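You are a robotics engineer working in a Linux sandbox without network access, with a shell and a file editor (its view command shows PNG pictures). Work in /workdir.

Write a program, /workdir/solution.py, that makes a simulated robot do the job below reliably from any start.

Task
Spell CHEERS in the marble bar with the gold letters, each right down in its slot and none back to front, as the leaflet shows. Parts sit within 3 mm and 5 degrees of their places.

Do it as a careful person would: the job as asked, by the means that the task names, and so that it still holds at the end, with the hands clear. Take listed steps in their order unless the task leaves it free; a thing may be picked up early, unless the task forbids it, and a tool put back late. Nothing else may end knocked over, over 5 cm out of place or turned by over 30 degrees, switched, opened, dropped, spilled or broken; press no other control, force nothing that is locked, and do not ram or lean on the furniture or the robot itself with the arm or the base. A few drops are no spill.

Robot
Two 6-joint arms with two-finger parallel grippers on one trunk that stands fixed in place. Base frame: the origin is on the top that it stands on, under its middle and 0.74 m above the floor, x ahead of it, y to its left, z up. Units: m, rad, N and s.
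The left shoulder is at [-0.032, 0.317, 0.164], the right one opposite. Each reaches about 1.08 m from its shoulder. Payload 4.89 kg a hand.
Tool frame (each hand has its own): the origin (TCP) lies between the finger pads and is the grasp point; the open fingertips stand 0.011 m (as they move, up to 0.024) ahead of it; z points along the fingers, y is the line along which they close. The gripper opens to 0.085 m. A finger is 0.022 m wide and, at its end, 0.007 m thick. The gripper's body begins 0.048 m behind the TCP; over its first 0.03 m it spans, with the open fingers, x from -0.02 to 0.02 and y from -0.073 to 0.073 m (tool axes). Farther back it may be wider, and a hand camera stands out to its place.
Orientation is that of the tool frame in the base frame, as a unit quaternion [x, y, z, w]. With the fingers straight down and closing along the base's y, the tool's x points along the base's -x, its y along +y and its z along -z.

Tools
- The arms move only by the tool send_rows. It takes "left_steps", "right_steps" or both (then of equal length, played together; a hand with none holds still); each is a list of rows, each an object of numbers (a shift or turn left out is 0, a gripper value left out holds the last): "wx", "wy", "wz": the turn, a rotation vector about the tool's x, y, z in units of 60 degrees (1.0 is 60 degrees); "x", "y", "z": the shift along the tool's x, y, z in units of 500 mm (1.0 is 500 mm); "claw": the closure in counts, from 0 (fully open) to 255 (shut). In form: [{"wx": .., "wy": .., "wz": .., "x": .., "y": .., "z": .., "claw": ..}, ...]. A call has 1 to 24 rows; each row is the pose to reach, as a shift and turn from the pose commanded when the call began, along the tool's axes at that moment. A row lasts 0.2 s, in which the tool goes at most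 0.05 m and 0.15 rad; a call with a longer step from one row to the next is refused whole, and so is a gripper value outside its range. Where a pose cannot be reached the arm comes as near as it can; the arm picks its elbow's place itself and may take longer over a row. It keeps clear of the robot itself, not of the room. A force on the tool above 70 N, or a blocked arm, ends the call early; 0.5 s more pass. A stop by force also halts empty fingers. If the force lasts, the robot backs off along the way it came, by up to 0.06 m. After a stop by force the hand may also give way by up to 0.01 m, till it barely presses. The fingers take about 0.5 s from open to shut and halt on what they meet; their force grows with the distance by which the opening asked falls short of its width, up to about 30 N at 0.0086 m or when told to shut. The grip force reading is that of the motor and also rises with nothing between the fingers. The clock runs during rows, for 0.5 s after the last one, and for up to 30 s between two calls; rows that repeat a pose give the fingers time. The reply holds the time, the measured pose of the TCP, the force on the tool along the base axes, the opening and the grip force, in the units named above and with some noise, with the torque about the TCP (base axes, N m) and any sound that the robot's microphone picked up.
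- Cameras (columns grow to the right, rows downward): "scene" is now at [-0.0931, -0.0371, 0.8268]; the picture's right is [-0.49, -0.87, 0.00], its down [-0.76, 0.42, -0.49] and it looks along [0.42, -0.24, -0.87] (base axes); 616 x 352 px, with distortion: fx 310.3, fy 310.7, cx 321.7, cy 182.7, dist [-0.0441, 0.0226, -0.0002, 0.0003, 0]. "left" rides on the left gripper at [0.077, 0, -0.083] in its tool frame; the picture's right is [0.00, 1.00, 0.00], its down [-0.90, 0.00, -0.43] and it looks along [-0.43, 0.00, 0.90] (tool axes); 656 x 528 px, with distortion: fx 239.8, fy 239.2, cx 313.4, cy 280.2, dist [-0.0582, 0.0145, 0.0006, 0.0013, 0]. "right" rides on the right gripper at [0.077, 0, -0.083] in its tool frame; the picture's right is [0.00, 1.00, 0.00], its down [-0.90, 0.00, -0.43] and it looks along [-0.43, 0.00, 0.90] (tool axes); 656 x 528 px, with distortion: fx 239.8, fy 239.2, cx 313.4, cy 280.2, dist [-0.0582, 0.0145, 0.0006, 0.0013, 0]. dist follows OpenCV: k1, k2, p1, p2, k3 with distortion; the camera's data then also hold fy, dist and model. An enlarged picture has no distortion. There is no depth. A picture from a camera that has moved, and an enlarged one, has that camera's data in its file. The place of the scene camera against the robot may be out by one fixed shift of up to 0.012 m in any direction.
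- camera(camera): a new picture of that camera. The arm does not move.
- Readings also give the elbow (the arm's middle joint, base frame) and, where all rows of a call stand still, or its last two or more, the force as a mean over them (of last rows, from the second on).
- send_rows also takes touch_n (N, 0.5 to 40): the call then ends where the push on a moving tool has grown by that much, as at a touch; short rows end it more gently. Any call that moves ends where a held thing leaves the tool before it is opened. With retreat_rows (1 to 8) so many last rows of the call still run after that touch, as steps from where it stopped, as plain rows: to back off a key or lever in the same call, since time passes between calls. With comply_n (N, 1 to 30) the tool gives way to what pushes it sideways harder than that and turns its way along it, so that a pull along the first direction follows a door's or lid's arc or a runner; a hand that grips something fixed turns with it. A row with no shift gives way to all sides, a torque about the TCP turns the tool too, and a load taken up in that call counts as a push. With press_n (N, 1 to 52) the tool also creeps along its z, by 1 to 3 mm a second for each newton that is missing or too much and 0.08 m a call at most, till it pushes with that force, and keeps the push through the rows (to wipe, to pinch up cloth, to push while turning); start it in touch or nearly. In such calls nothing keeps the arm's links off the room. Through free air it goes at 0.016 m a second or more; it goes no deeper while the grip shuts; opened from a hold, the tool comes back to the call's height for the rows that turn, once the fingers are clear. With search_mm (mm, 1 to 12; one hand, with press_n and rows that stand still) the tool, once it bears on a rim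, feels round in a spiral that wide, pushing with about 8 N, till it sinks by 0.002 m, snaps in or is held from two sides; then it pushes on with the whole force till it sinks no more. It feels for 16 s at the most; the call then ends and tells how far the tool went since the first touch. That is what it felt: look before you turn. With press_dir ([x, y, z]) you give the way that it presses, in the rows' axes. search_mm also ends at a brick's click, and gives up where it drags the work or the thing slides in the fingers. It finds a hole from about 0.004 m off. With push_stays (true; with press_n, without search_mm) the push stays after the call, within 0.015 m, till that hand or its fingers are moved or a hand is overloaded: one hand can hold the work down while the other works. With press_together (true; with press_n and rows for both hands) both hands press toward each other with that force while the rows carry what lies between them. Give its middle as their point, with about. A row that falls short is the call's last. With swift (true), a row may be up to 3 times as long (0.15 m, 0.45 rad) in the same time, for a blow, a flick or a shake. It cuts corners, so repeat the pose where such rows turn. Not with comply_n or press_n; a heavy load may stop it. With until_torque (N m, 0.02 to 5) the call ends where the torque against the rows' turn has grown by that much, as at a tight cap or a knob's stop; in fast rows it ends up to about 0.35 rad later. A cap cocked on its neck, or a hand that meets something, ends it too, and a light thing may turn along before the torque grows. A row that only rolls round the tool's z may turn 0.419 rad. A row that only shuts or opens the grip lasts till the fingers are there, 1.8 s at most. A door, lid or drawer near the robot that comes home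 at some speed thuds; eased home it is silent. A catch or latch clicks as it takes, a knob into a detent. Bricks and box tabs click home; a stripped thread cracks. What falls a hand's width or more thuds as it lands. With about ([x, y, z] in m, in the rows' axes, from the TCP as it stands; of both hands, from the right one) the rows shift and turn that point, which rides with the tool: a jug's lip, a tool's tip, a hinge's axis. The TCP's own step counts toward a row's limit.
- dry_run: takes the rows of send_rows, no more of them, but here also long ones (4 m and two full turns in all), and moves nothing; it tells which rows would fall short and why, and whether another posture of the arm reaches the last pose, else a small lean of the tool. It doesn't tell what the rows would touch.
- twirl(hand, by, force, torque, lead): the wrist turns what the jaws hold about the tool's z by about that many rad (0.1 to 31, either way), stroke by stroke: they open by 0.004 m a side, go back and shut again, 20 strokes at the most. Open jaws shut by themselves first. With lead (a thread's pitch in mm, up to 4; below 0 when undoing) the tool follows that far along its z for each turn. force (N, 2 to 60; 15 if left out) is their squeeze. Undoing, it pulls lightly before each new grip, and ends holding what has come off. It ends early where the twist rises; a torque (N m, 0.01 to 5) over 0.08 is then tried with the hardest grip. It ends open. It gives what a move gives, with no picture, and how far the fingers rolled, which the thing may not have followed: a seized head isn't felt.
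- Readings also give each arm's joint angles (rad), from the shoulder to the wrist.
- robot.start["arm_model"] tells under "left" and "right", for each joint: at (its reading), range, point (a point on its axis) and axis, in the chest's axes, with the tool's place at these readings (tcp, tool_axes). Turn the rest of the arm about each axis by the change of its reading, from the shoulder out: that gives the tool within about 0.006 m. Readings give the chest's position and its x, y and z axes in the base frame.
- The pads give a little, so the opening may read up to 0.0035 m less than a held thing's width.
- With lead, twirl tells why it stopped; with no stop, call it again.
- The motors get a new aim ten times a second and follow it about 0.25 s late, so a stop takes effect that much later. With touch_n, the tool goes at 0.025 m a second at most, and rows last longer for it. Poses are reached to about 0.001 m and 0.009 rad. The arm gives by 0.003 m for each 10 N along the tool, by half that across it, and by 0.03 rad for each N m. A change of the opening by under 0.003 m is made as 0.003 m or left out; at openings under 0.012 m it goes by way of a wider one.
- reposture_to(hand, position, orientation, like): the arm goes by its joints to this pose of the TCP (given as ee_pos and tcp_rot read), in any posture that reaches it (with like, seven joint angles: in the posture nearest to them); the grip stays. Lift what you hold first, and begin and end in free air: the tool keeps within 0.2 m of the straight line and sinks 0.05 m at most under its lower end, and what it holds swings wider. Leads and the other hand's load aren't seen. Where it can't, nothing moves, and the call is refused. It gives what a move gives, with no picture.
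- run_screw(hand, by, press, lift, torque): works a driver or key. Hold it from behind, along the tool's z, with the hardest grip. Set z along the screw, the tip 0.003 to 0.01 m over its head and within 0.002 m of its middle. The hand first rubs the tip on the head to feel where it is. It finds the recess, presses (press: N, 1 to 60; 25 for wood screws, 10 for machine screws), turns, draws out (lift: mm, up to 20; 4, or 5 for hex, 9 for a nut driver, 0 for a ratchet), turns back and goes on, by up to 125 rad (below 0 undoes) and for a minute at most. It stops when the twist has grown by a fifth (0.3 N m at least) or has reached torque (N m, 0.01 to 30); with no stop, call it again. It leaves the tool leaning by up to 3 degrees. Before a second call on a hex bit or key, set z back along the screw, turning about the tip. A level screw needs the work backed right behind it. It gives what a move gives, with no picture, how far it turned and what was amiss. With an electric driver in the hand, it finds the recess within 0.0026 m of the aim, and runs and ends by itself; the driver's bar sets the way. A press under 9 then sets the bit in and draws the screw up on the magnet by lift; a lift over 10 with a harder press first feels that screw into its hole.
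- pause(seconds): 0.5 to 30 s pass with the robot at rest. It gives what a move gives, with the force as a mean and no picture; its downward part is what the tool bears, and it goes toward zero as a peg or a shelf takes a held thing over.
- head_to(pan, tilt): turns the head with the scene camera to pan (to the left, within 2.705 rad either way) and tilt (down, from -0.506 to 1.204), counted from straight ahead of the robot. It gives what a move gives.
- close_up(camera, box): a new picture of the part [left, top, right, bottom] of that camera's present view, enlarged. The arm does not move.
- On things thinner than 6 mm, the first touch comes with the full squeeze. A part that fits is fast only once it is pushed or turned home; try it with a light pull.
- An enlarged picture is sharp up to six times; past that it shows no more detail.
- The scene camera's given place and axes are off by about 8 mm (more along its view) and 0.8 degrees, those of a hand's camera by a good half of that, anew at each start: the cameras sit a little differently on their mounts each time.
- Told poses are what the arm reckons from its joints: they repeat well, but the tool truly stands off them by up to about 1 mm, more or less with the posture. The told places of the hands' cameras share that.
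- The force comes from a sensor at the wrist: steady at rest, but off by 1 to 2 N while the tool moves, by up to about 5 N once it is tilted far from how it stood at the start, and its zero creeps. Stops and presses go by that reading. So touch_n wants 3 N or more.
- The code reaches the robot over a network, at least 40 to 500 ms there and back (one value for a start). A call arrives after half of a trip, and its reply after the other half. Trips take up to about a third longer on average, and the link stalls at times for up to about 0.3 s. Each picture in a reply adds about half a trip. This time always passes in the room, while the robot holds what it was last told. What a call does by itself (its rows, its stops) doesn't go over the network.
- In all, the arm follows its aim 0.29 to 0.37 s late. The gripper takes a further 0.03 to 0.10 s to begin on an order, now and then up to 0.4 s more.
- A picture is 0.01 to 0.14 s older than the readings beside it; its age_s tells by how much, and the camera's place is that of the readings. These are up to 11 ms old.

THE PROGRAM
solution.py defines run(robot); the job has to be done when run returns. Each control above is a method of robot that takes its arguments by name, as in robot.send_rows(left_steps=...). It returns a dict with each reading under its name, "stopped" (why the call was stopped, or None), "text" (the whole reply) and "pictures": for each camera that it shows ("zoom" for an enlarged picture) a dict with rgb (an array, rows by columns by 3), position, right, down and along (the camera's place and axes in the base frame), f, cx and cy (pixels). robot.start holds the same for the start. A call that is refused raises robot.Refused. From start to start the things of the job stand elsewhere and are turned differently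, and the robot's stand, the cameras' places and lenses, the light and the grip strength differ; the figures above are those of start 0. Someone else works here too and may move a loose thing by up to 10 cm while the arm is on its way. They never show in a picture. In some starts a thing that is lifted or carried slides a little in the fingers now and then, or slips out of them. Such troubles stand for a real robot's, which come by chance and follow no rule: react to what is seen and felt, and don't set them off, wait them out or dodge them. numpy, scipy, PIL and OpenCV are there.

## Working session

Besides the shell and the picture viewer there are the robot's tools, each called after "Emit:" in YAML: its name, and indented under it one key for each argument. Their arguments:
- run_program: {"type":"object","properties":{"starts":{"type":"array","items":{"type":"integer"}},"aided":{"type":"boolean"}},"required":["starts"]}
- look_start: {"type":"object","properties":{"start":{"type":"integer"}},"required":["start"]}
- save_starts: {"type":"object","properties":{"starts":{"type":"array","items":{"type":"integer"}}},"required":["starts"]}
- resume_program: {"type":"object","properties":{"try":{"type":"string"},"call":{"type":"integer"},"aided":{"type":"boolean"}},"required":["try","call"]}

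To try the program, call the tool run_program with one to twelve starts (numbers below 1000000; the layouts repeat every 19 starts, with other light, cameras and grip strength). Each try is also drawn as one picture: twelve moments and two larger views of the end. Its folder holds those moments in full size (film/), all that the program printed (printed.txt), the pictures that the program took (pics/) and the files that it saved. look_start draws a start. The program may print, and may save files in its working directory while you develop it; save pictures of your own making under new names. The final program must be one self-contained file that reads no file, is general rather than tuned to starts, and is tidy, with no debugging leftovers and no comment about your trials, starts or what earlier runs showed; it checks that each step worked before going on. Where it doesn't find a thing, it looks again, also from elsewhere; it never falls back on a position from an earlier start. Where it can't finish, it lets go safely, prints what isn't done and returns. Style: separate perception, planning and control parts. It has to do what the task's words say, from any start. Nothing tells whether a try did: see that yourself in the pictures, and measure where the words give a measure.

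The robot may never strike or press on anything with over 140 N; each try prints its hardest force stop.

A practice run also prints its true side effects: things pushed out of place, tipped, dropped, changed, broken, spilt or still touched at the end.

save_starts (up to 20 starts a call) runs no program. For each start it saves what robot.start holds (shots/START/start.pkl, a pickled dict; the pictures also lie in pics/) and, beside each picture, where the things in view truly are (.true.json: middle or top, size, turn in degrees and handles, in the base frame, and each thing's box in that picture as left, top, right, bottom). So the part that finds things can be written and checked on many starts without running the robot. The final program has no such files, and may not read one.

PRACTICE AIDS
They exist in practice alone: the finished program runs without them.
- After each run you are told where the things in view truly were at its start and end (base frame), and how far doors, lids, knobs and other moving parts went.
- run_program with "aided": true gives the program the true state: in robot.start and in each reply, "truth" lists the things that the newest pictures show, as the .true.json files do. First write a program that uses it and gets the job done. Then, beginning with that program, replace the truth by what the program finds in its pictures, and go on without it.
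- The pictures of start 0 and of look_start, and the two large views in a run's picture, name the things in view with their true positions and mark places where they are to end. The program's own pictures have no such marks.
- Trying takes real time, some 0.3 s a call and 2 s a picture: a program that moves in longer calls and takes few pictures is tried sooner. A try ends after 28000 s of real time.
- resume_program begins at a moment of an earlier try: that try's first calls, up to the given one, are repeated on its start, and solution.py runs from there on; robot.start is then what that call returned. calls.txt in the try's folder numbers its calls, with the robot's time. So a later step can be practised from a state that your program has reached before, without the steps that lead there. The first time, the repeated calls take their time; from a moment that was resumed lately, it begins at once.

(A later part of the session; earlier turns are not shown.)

View /workdir/m1.png

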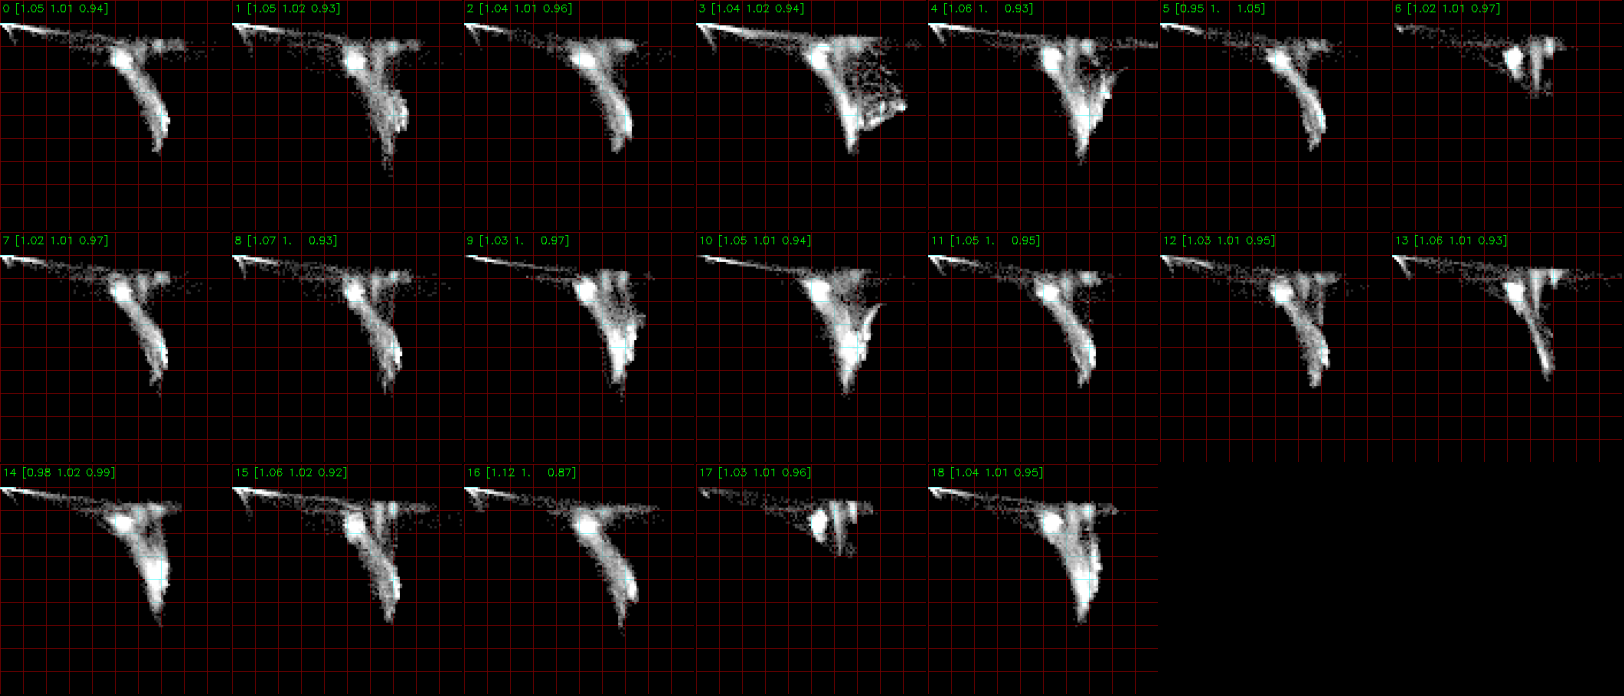

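View /workdir/m2.png

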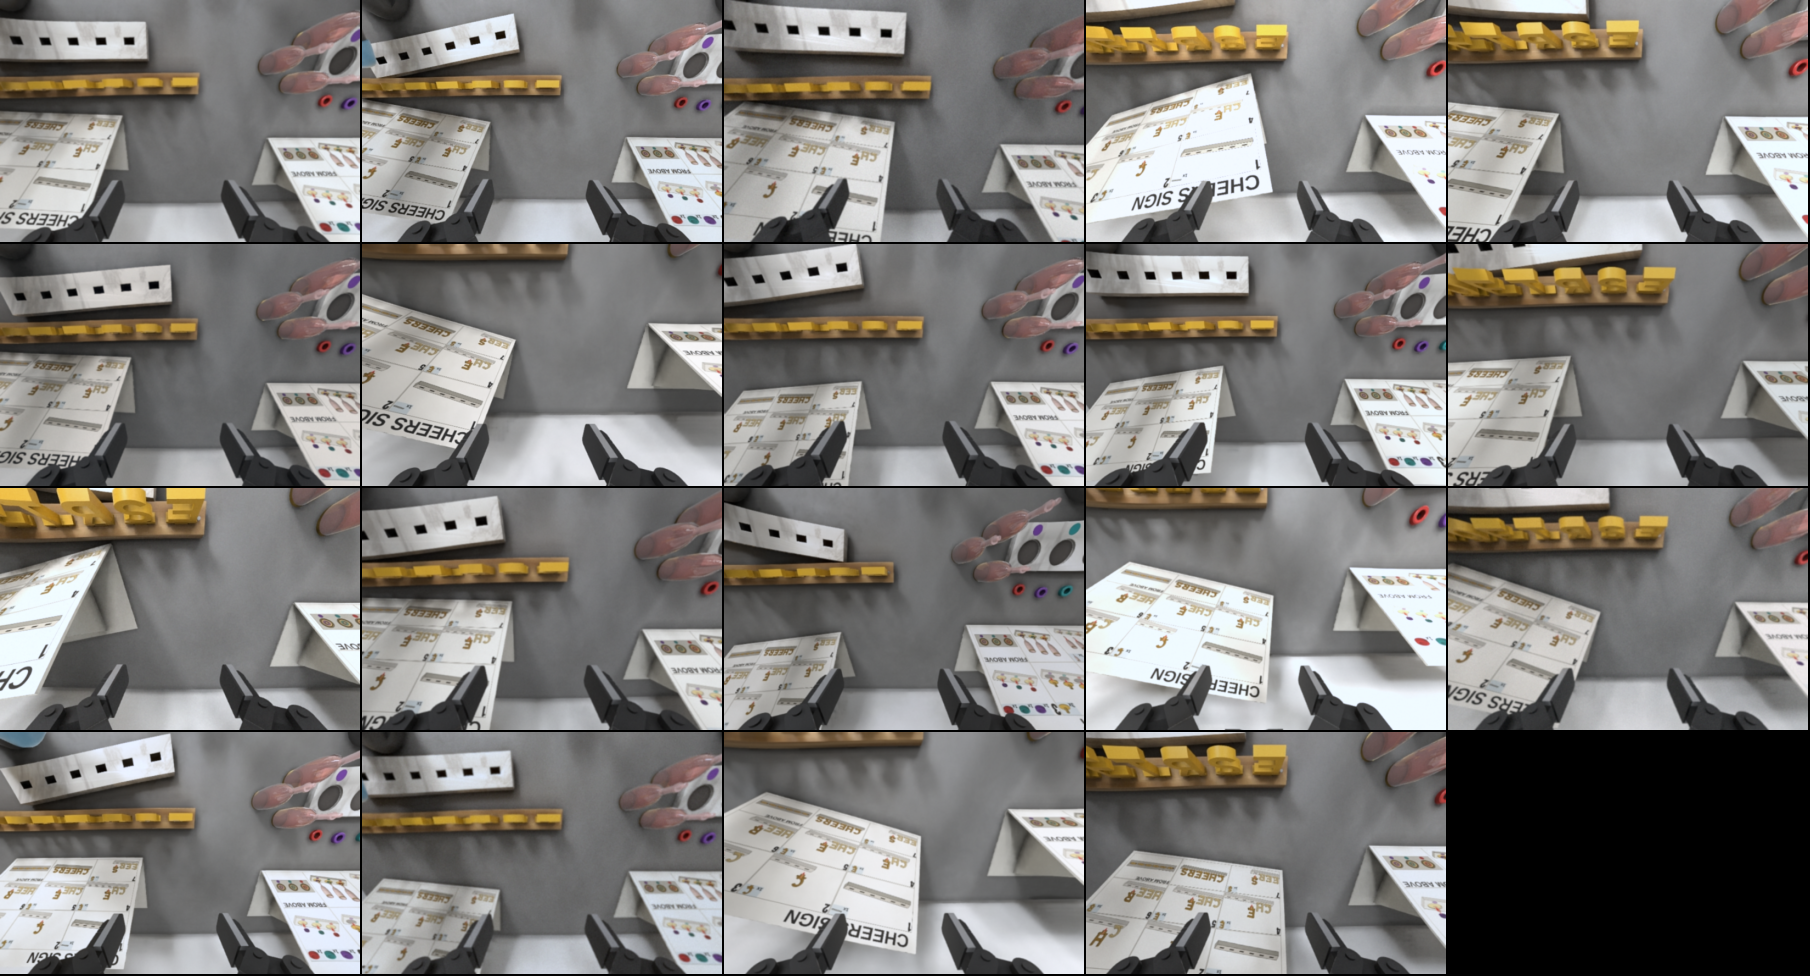

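```bash
cd /workdir; ls -la . parts dev runs; cat parts/00_head.py
```

```text
.:
total 2740
drwxr-xr-x  8 agent agent    4096 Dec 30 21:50 .
drwxr-xr-x 22 root  root     4096 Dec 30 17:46 ..
drwxr-xr-x  2 agent agent    4096 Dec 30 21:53 dev
-rw-r--r--  1 agent agent  406436 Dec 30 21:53 m1.png
-rw-r--r--  1 agent agent 2344254 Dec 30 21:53 m2.png
drwxr-xr-x  2 agent agent    4096 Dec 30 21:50 parts
drwxr-xr-x  2 agent agent    4096 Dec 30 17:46 pics
drwxr-xr-x 14 agent agent    4096 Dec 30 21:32 runs
drwxr-xr-x 21 agent agent    4096 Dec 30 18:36 shots
-rw-r--r--  1 agent agent    6142 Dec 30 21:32 solution.py
drwxr-xr-x  3 agent agent    4096 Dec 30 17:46 start0
-rw-r--r--  1 agent agent     841 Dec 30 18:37 truth.py

dev:
total 56
drwxr-xr-x 2 agent agent 4096 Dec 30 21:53 .
drwxr-xr-x 8 agent agent 4096 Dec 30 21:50 ..
-rw-r--r-- 1 agent agent 1926 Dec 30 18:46 base.py
-rw-r--r-- 1 agent agent 4345 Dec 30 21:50 calib0.py
-rw-r--r-- 1 agent agent 1324 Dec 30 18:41 cam.py
-rw-r--r-- 1 agent agent 1038 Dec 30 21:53 col.py
-rw-r--r-- 1 agent agent  669 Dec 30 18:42 mont.py
-rw-r--r-- 1 agent agent 1181 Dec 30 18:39 x1.py
-rw-r--r-- 1 agent agent 1208 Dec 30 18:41 x2.py
-rw-r--r-- 1 agent agent 2253 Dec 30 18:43 x3.py
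-rw-r--r-- 1 agent agent 1550 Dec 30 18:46 x4.py
-rw-r--r-- 1 agent agent 4216 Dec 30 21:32 x5.py

parts:
total 12
drwxr-xr-x 2 agent agent 4096 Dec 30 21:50 .
drwxr-xr-x 8 agent agent 4096 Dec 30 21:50 ..
-rw-r--r-- 1 agent agent 2753 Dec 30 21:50 00_head.py

runs:
total 56
drwxr-xr-x 14 agent agent 4096 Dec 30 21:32 .
drwxr-xr-x  8 agent agent 4096 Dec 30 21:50 ..
drwxr-xr-x  3 agent agent 4096 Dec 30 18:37 002_start1
drwxr-xr-x  4 agent agent 4096 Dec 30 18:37 003_start17
drwxr-xr-x  4 agent agent 4096 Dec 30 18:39 004_start12
drwxr-xr-x  4 agent agent 4096 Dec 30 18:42 005_start16
drwxr-xr-x  4 agent agent 4096 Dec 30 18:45 006_start16
drwxr-xr-x  4 agent agent 4096 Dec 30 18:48 007_start0
drwxr-xr-x  4 agent agent 4096 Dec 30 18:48 007_start16
drwxr-xr-x  4 agent agent 4096 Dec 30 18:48 007_start2
drwxr-xr-x  4 agent agent 4096 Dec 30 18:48 007_start3
drwxr-xr-x  4 agent agent 4096 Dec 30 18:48 007_start5
drwxr-xr-x  4 agent agent 4096 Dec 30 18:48 007_start6
drwxr-xr-x  4 agent agent 4096 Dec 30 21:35 008_start6
"""Spell CHEERS in the marble bar with the gold letters.

The file has five parts: geometry, the shapes of the things, perception,
planning and control.  Lengths are in metres, angles in radians, and a pose
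is a 4 x 4 matrix in the base frame unless its name says otherwise.
"""
import itertools

import cv2
import numpy as np
from scipy.optimize import least_squares
from scipy.spatial.transform import Rotation

WORD = "CHEERS"


class Trouble(Exception):
    """A step did not work; the text says why."""


# ======================================================================
# Geometry
# ======================================================================

UP = np.array([0.0, 0.0, 1.0])


def pose(rotation=None, position=(0, 0, 0)):
    matrix = np.eye(4)
    if rotation is not None:
        matrix[:3, :3] = rotation
    matrix[:3, 3] = position
    return matrix


def turn(vector):
    return cv2.Rodrigues(np.asarray(vector, float))[0]


def rot_x(angle):
    return turn([angle, 0, 0])


def rot_y(angle):
    return turn([0, angle, 0])


def rot_z(angle):
    return turn([0, 0, angle])


def shift(x=0.0, y=0.0, z=0.0):
    return pose(None, (x, y, z))


def nudge(six):
    """The pose made of a shift (three numbers) and a rotation vector (three more)."""
    return pose(turn(six[3:6]), six[:3])


def inverse(matrix):
    return pose(matrix[:3, :3].T, -matrix[:3, :3].T @ matrix[:3, 3])


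def apply(matrix, points):
    return np.asarray(points, float) @ matrix[:3, :3].T + matrix[:3, 3]


def unit(vector):
    return np.asarray(vector, float) / np.linalg.norm(vector)


def heading(matrix):
    return np.arctan2(matrix[1, 0], matrix[0, 0])


def wrap(angle):
    return (angle + np.pi) % (2 * np.pi) - np.pi


def rotation_between(first, second):
    return Rotation.from_matrix(first[:3, :3].T @ second[:3, :3]).as_rotvec()


def gap(first, second):
    """Distance and angle between two poses."""
    return (np.linalg.norm(first[:3, 3] - second[:3, 3]),
            np.linalg.norm(rotation_between(first, second)))


def at_height(matrix, height):
    return shift(z=height - matrix[2, 3]) @ matrix


def steps_between(start, end, length, angle):
    """Evenly spaced poses after start, up to end."""
    vector = rotation_between(start, end)
    travel = end[:3, 3] - start[:3, 3]
    count = int(np.ceil(max(np.linalg.norm(travel) / length, np.linalg.norm(vector) / angle, 1e-6)))
    return [pose(start[:3, :3] @ turn(vector * k / count), start[:3, 3] + travel * k / count)
            for k in range(1, count + 1)]


def steps_along(start, waypoints, length, angle):
    steps = []
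    for waypoint in waypoints:
        steps += steps_between(steps[-1] if steps else start, waypoint, length, angle)
    return steps
```

```bash
cd /workdir; cat dev/base.py dev/cam.py dev/calib0.py dev/mont.py; cat truth.py
```

```text
import numpy as np, cv2, json, pickle
from scipy.spatial.transform import Rotation as Rot, Slerp
np.set_printoptions(precision=4,suppress=True,linewidth=160)
def pose(R,p):
    T=np.eye(4);T[:3,:3]=R;T[:3,3]=p;return T
def rz(a): return Rot.from_euler('z',a).as_matrix()
def ry(a): return Rot.from_euler('y',a).as_matrix()
def rx(a): return Rot.from_euler('x',a).as_matrix()
DOWN=np.diag([-1.,1,-1])
class Arm:
    def __init__(s,robot,side):
        s.robot=robot;s.side=side;s.r=robot.start
    def T(s): return pose(Rot.from_quat(s.r[s.side+'_tcp_rot']).as_matrix(),s.r[s.side+'_ee_pos'])
    def q(s): return np.array(s.r[s.side+'_joint angles'])
    def row(s,T0,T,claw=None):
        D=np.linalg.inv(T0)@T
        w=Rot.from_matrix(D[:3,:3]).as_rotvec()/(np.pi/3);t=D[:3,3]/0.5
        r=dict(zip(['wx','wy','wz','x','y','z'],map(float,[*w,*t])))
        if claw is not None:r['claw']=claw
        return r
    def interp(s,A,B,dl=0.04,da=0.13):
        rv=Rot.from_matrix(A[:3,:3].T@B[:3,:3]).as_rotvec()
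        n=int(max(1,np.ceil(np.linalg.norm(B[:3,3]-A[:3,3])/dl),np.ceil(np.linalg.norm(rv)/da)))
        return [pose(A[:3,:3]@Rot.from_rotvec(rv*k/n).as_matrix(),A[:3,3]+(B[:3,3]-A[:3,3])*k/n) for k in range(1,n+1)]
    def go(s,*Ts,dl=0.04,da=0.13,claw=None,**kw):
        P=[];A=s.T()
        for B in Ts: P+=s.interp(A,B,dl,da);A=B
        base=s.T()
        for i in range(0,len(P),20):
            ch=P[i:i+20]
            s.r=s.robot.send_rows(**{s.side+'_steps':[s.row(base,T,claw) for T in ch]},**kw)
            base=ch[-1]
            ex=[l for l in s.r['text'].split('\n') if not l.startswith(('left_','right_','chest','clock','head')) and 'allow a turn' not in l]
            if ex: print('  ',s.side,[e[:110] for e in ex])
            if s.r['stopped']: break
        return s.r
    def dry(s,*Ts):
        r=s.robot.dry_run(**{s.side+'_steps':[s.row(s.T(),T) for T in Ts]})
        return r['text']
import numpy as np, cv2, json
class Cam:
    def __init__(s,p):
        s.p=np.array(p['position'],float);R=np.array([p['right'],p['down'],p['along']],float)
        u,_,vt=np.linalg.svd(R);s.R=u@vt
        s.K=np.array([[p['f'],0,p['cx']],[0,p.get('fy',p['f']),p['cy']],[0,0,1.]]);s.D=np.array(p.get('dist',[0]*5),float)
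        s.rgb=p.get('rgb')
    @staticmethod
    def load(f):
        f=f.replace('.png','');p=json.load(open(f+'.json'));p['rgb']=cv2.imread(f+'.png')[:,:,::-1].copy();return Cam(p)
    def proj(s,P):
        P=np.asarray(P,float);X=(P-s.p)@s.R.T
        x=X[...,0]/X[...,2];y=X[...,1]/X[...,2];k1,k2,p1,p2,k3=s.D;r2=x*x+y*y;g=1+k1*r2+k2*r2*r2+k3*r2**3
        return np.stack([s.K[0,0]*(x*g+2*p1*x*y+p2*(r2+2*x*x))+s.K[0,2],s.K[1,1]*(y*g+p1*(r2+2*y*y)+2*p2*x*y)+s.K[1,2]],-1)
    def ray(s,uv):
        n=cv2.undistortPoints(np.asarray(uv,float).reshape(-1,1,2),s.K,s.D).reshape(-1,2)
        return np.c_[n,np.ones(len(n))]@s.R
    def hit(s,uv,axis,val):
        d=s.ray(uv);return s.p+d*((val-s.p[axis])/d[:,axis])[:,None]
    def rect(s,o,u,v,w,h,res):
        a,b=np.meshgrid(np.arange(int(w/res))*res,np.arange(int(h/res))*res)
        uv=s.proj(np.array(o)+a[...,None]*np.array(u)+b[...,None]*np.array(v)).astype(np.float32)
        return cv2.remap(s.rgb,uv[...,0],uv[...,1],cv2.INTER_CUBIC)
exec(open('/workdir/parts/00_head.py').read())
import json,sys
sys.path.insert(0,'/workdir/dev')
from mont import mont
np.set_printoptions(precision=4,suppress=True,linewidth=160)
class V:
    def __init__(s,f):
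        p=json.load(open(f+'.json'));s.rgb=cv2.imread(f+'.png')[:,:,::-1].copy()
        u,_,vt=np.linalg.svd(np.array([p['right'],p['down'],p['along']]).T);s.told=pose(u@vt,p['position']);s.T=s.told
        s.K=np.array([[p['f'],0,p['cx']],[0,p.get('fy',p['f']),p['cy']],[0,0,1.]]);s.D=np.array(p.get('dist',[0]*5),float)
        s.g=s.rgb.astype(np.float32).mean(2)
    def proj(s,P,T=None):
        X=apply(inverse(s.T if T is None else T),P)
        x=X[...,0]/X[...,2];y=X[...,1]/X[...,2];k1,k2,p1,p2,k3=s.D;r2=x*x+y*y;g=1+k1*r2+k2*r2*r2
        return np.stack([s.K[0,0]*(x*g+2*p1*x*y+p2*(r2+2*x*x))+s.K[0,2],s.K[1,1]*(y*g+p1*(r2+2*y*y)+2*p2*x*y)+s.K[1,2]],-1)
    def rect(s,o,u,v,w,h,res):
        a,b=np.meshgrid(np.arange(int(w/res))*res,np.arange(int(h/res))*res)
        uv=s.proj(np.array(o)+a[...,None]*np.array(u)+b[...,None]*np.array(v)).astype(np.float32)
        return cv2.remap(s.rgb,uv[...,0],uv[...,1],cv2.INTER_CUBIC)
def rim(pitch=.066,a=.01225,b=.0075):
    P=[];N=[]
    for i in range(6):
        c=(i-2.5)*pitch
        for s in (-1,1):
            for t in np.linspace(-.7,.7,6): P.append([c+t*a,s*b,0]);N.append([0,s,0])
            for t in np.linspace(-.55,.55,4): P.append([c+s*a,t*b,0]);N.append([s,0,0])
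    return np.array(P),np.array(N,float)
def measure(v,B,w):
    P,N=rim();uv=v.proj(apply(B,P));t=v.proj(apply(B,P+1e-4*np.cross(N,UP)))-uv;o=v.proj(apply(B,P+1e-4*N))-uv
    n=t[:,::-1]*[1,-1];n/=np.linalg.norm(n,axis=1)[:,None];n*=np.sign((n*o).sum(1))[:,None]
    s=np.arange(-w-2,w+2.01,.25);q=(uv[:,None]+s[None,:,None]*n[:,None]).astype(np.float32)
    pr=cv2.remap(v.g,q[...,0],q[...,1],cv2.INTER_LINEAR,borderValue=np.nan)
    g=pr[:,8:]-pr[:,:-8];g=np.nan_to_num(g);k=g.argmax(1);ss=s[4:-4]
    wt=np.clip(g-.5*g.max(1)[:,None],0,None)*(abs(ss[None]-ss[k][:,None])<2);off=(wt*ss).sum(1)/(wt.sum(1)+1e-9)
    ok=(g.max(1)>40)&np.isfinite(pr).all(1)
    return ok,uv+off[:,None]*n,n
def ba(vs,bar0,verbose=True):
    x=np.r_[np.zeros(6),bar0,.066,.01225,.0075,0,np.zeros(6*len(vs))]
    B=lambda x:pose(rot_z(x[8]),[x[6],x[7],.028])
    for w in (7,4,2,2):
        for i,v in enumerate(vs): v.T=v.told@nudge(x[:6])@nudge(x[13+6*i:19+6*i])
        M=[measure(v,B(x),w) for v in vs]
        def res(x):
            P=apply(B(x),rim(*x[9:12])[0]);r=[]
            for i,(v,(ok,uv,n)) in enumerate(zip(vs,M)):
                r.append((((v.proj(P,v.told@nudge(x[:6])@nudge(x[13+6*i:19+6*i]))-uv)*n).sum(1)[ok]+x[12])/.3)
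            return np.concatenate(r+[x[:3]/.004,x[3:6]/.008,(x[13:].reshape(-1,6)/[.0003,.0003,.0003,.001,.001,.001]).ravel()])
        s=least_squares(res,x,loss='soft_l1',x_scale='jac');x=s.x
    if verbose:
        print('X',x[:3]*1000,np.degrees(x[3:6]),'bar',x[6:8],np.degrees(x[8]),'dims',x[9:12]*1000,x[12],'med',np.median(abs(s.fun))*.3,[m[0].sum() for m in M])
        print(x[13:].reshape(-1,6)*1000)
    return nudge(x[:6])
if __name__=='__main__':
    P='/workdir/runs/008_start6/pics/'
    X=ba([V(P+f'{i:03d}_left') for i in (6,10,14,18,21)],[.177,-.266,np.radians(-92)])
    XR=ba([V(P+f'{i:03d}_right') for i in (81,85,88,92)],[.177,-.265,np.radians(-92)])
    def grid(im,res):
        im=im[:,:,::-1].copy();o=im.copy()
        for k in np.arange(0,max(im.shape),.005/res):
            k=int(round(k));cv2.line(o,(k,0),(k,5000),(255,0,0),1);cv2.line(o,(0,k),(5000,k),(255,0,0),1)
        return cv2.addWeighted(im,.7,o,.3,0)
    ims=[];res=.0002
    for f,y in (('027',-.024),('032',-.1),('036',-.176),('041',-.252)):
        v=V(P+f+'_zoom');v.T=v.told@X
        ims.append(grid(v.rect([.283,y+.035,.11],[0,-1,0],[0,0,-1],.07,.11,res),res))
    for f in ('109','137'):
        v=V(P+f+'_zoom');v.T=v.told@X
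        ims.append(grid(v.rect([.29+.035,-.193,.25],[-1,0,0],[0,0,-1],.07,.11,res),res))
    v=V(P+'116_zoom');v.T=v.told@X
    ims.append(grid(v.rect([.29+.035,-.188,.25],[-1,0,0],[0,0,-1],.07,.11,res),res))
    for f in ('111','118','148'):
        v=V(P+f+'_zoom');v.T=v.told@X
        ims.append(grid(v.rect([.29+.1,-.19,.4],[-1,0,0],[0,0,-1],.2,.22,res*2),res*2*2))
    mont(ims[:7],4,'/workdir/m1.png');mont(ims[7:],3,'/workdir/m2.png')
import cv2,numpy as np,sys
def mont(ims,n=3,out='/workdir/m1.png',size=None):
    ims=[cv2.imread(f) if isinstance(f,str) else f for f in ims]
    if size: ims=[cv2.resize(i,size,interpolation=cv2.INTER_AREA) for i in ims]
    h=max(i.shape[0] for i in ims);w=max(i.shape[1] for i in ims)
    ims=[cv2.copyMakeBorder(i if i.ndim==3 else cv2.cvtColor(i,cv2.COLOR_GRAY2BGR),0,h-i.shape[0]+2,0,w-i.shape[1]+2,0) for i in ims]
    while len(ims)%n: ims.append(ims[0]*0)
    cv2.imwrite(out,np.vstack([np.hstack(ims[r*n:r*n+n]) for r in range(len(ims)//n)]))
if __name__=='__main__':
    s=float(sys.argv[2]);mont(sys.argv[3:],int(sys.argv[1]),size=(int(656*s),int(528*s)))
import json,pickle
def truth(i):
    th={}
    for c in ['scene','left','right']:
        for t in json.load(open(f'shots/{i}/pics/000_{c}.true.json'))['things']:
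            th[(t['name'],tuple(t['centre']))]=t
    return list(th.values())
if __name__=='__main__':
  for i in range(19):
    d=pickle.load(open(f'shots/{i}/start.pkl','rb'))
    print(i,'L',d['left_ee_pos'],'R',d['right_ee_pos'],d.get('head pan, tilt'),d['pictures']['scene']['position'])
    T=truth(i)
    L=sorted([t for t in T if 'letter' in t['name']],key=lambda t:-t['centre'][1])
    print('   ',' '.join(f"{t['name'][0]}({t['centre'][0]:.3f},{t['centre'][1]:.3f},{t['yaw']:.0f})" for t in L))
    for t in T:
        if 'letter' not in t['name']: print('   ',t['name'],t['centre'],t['yaw'],t['size'] if i==0 or t['name'] not in('marble bar','sign leaflet') else '')
```

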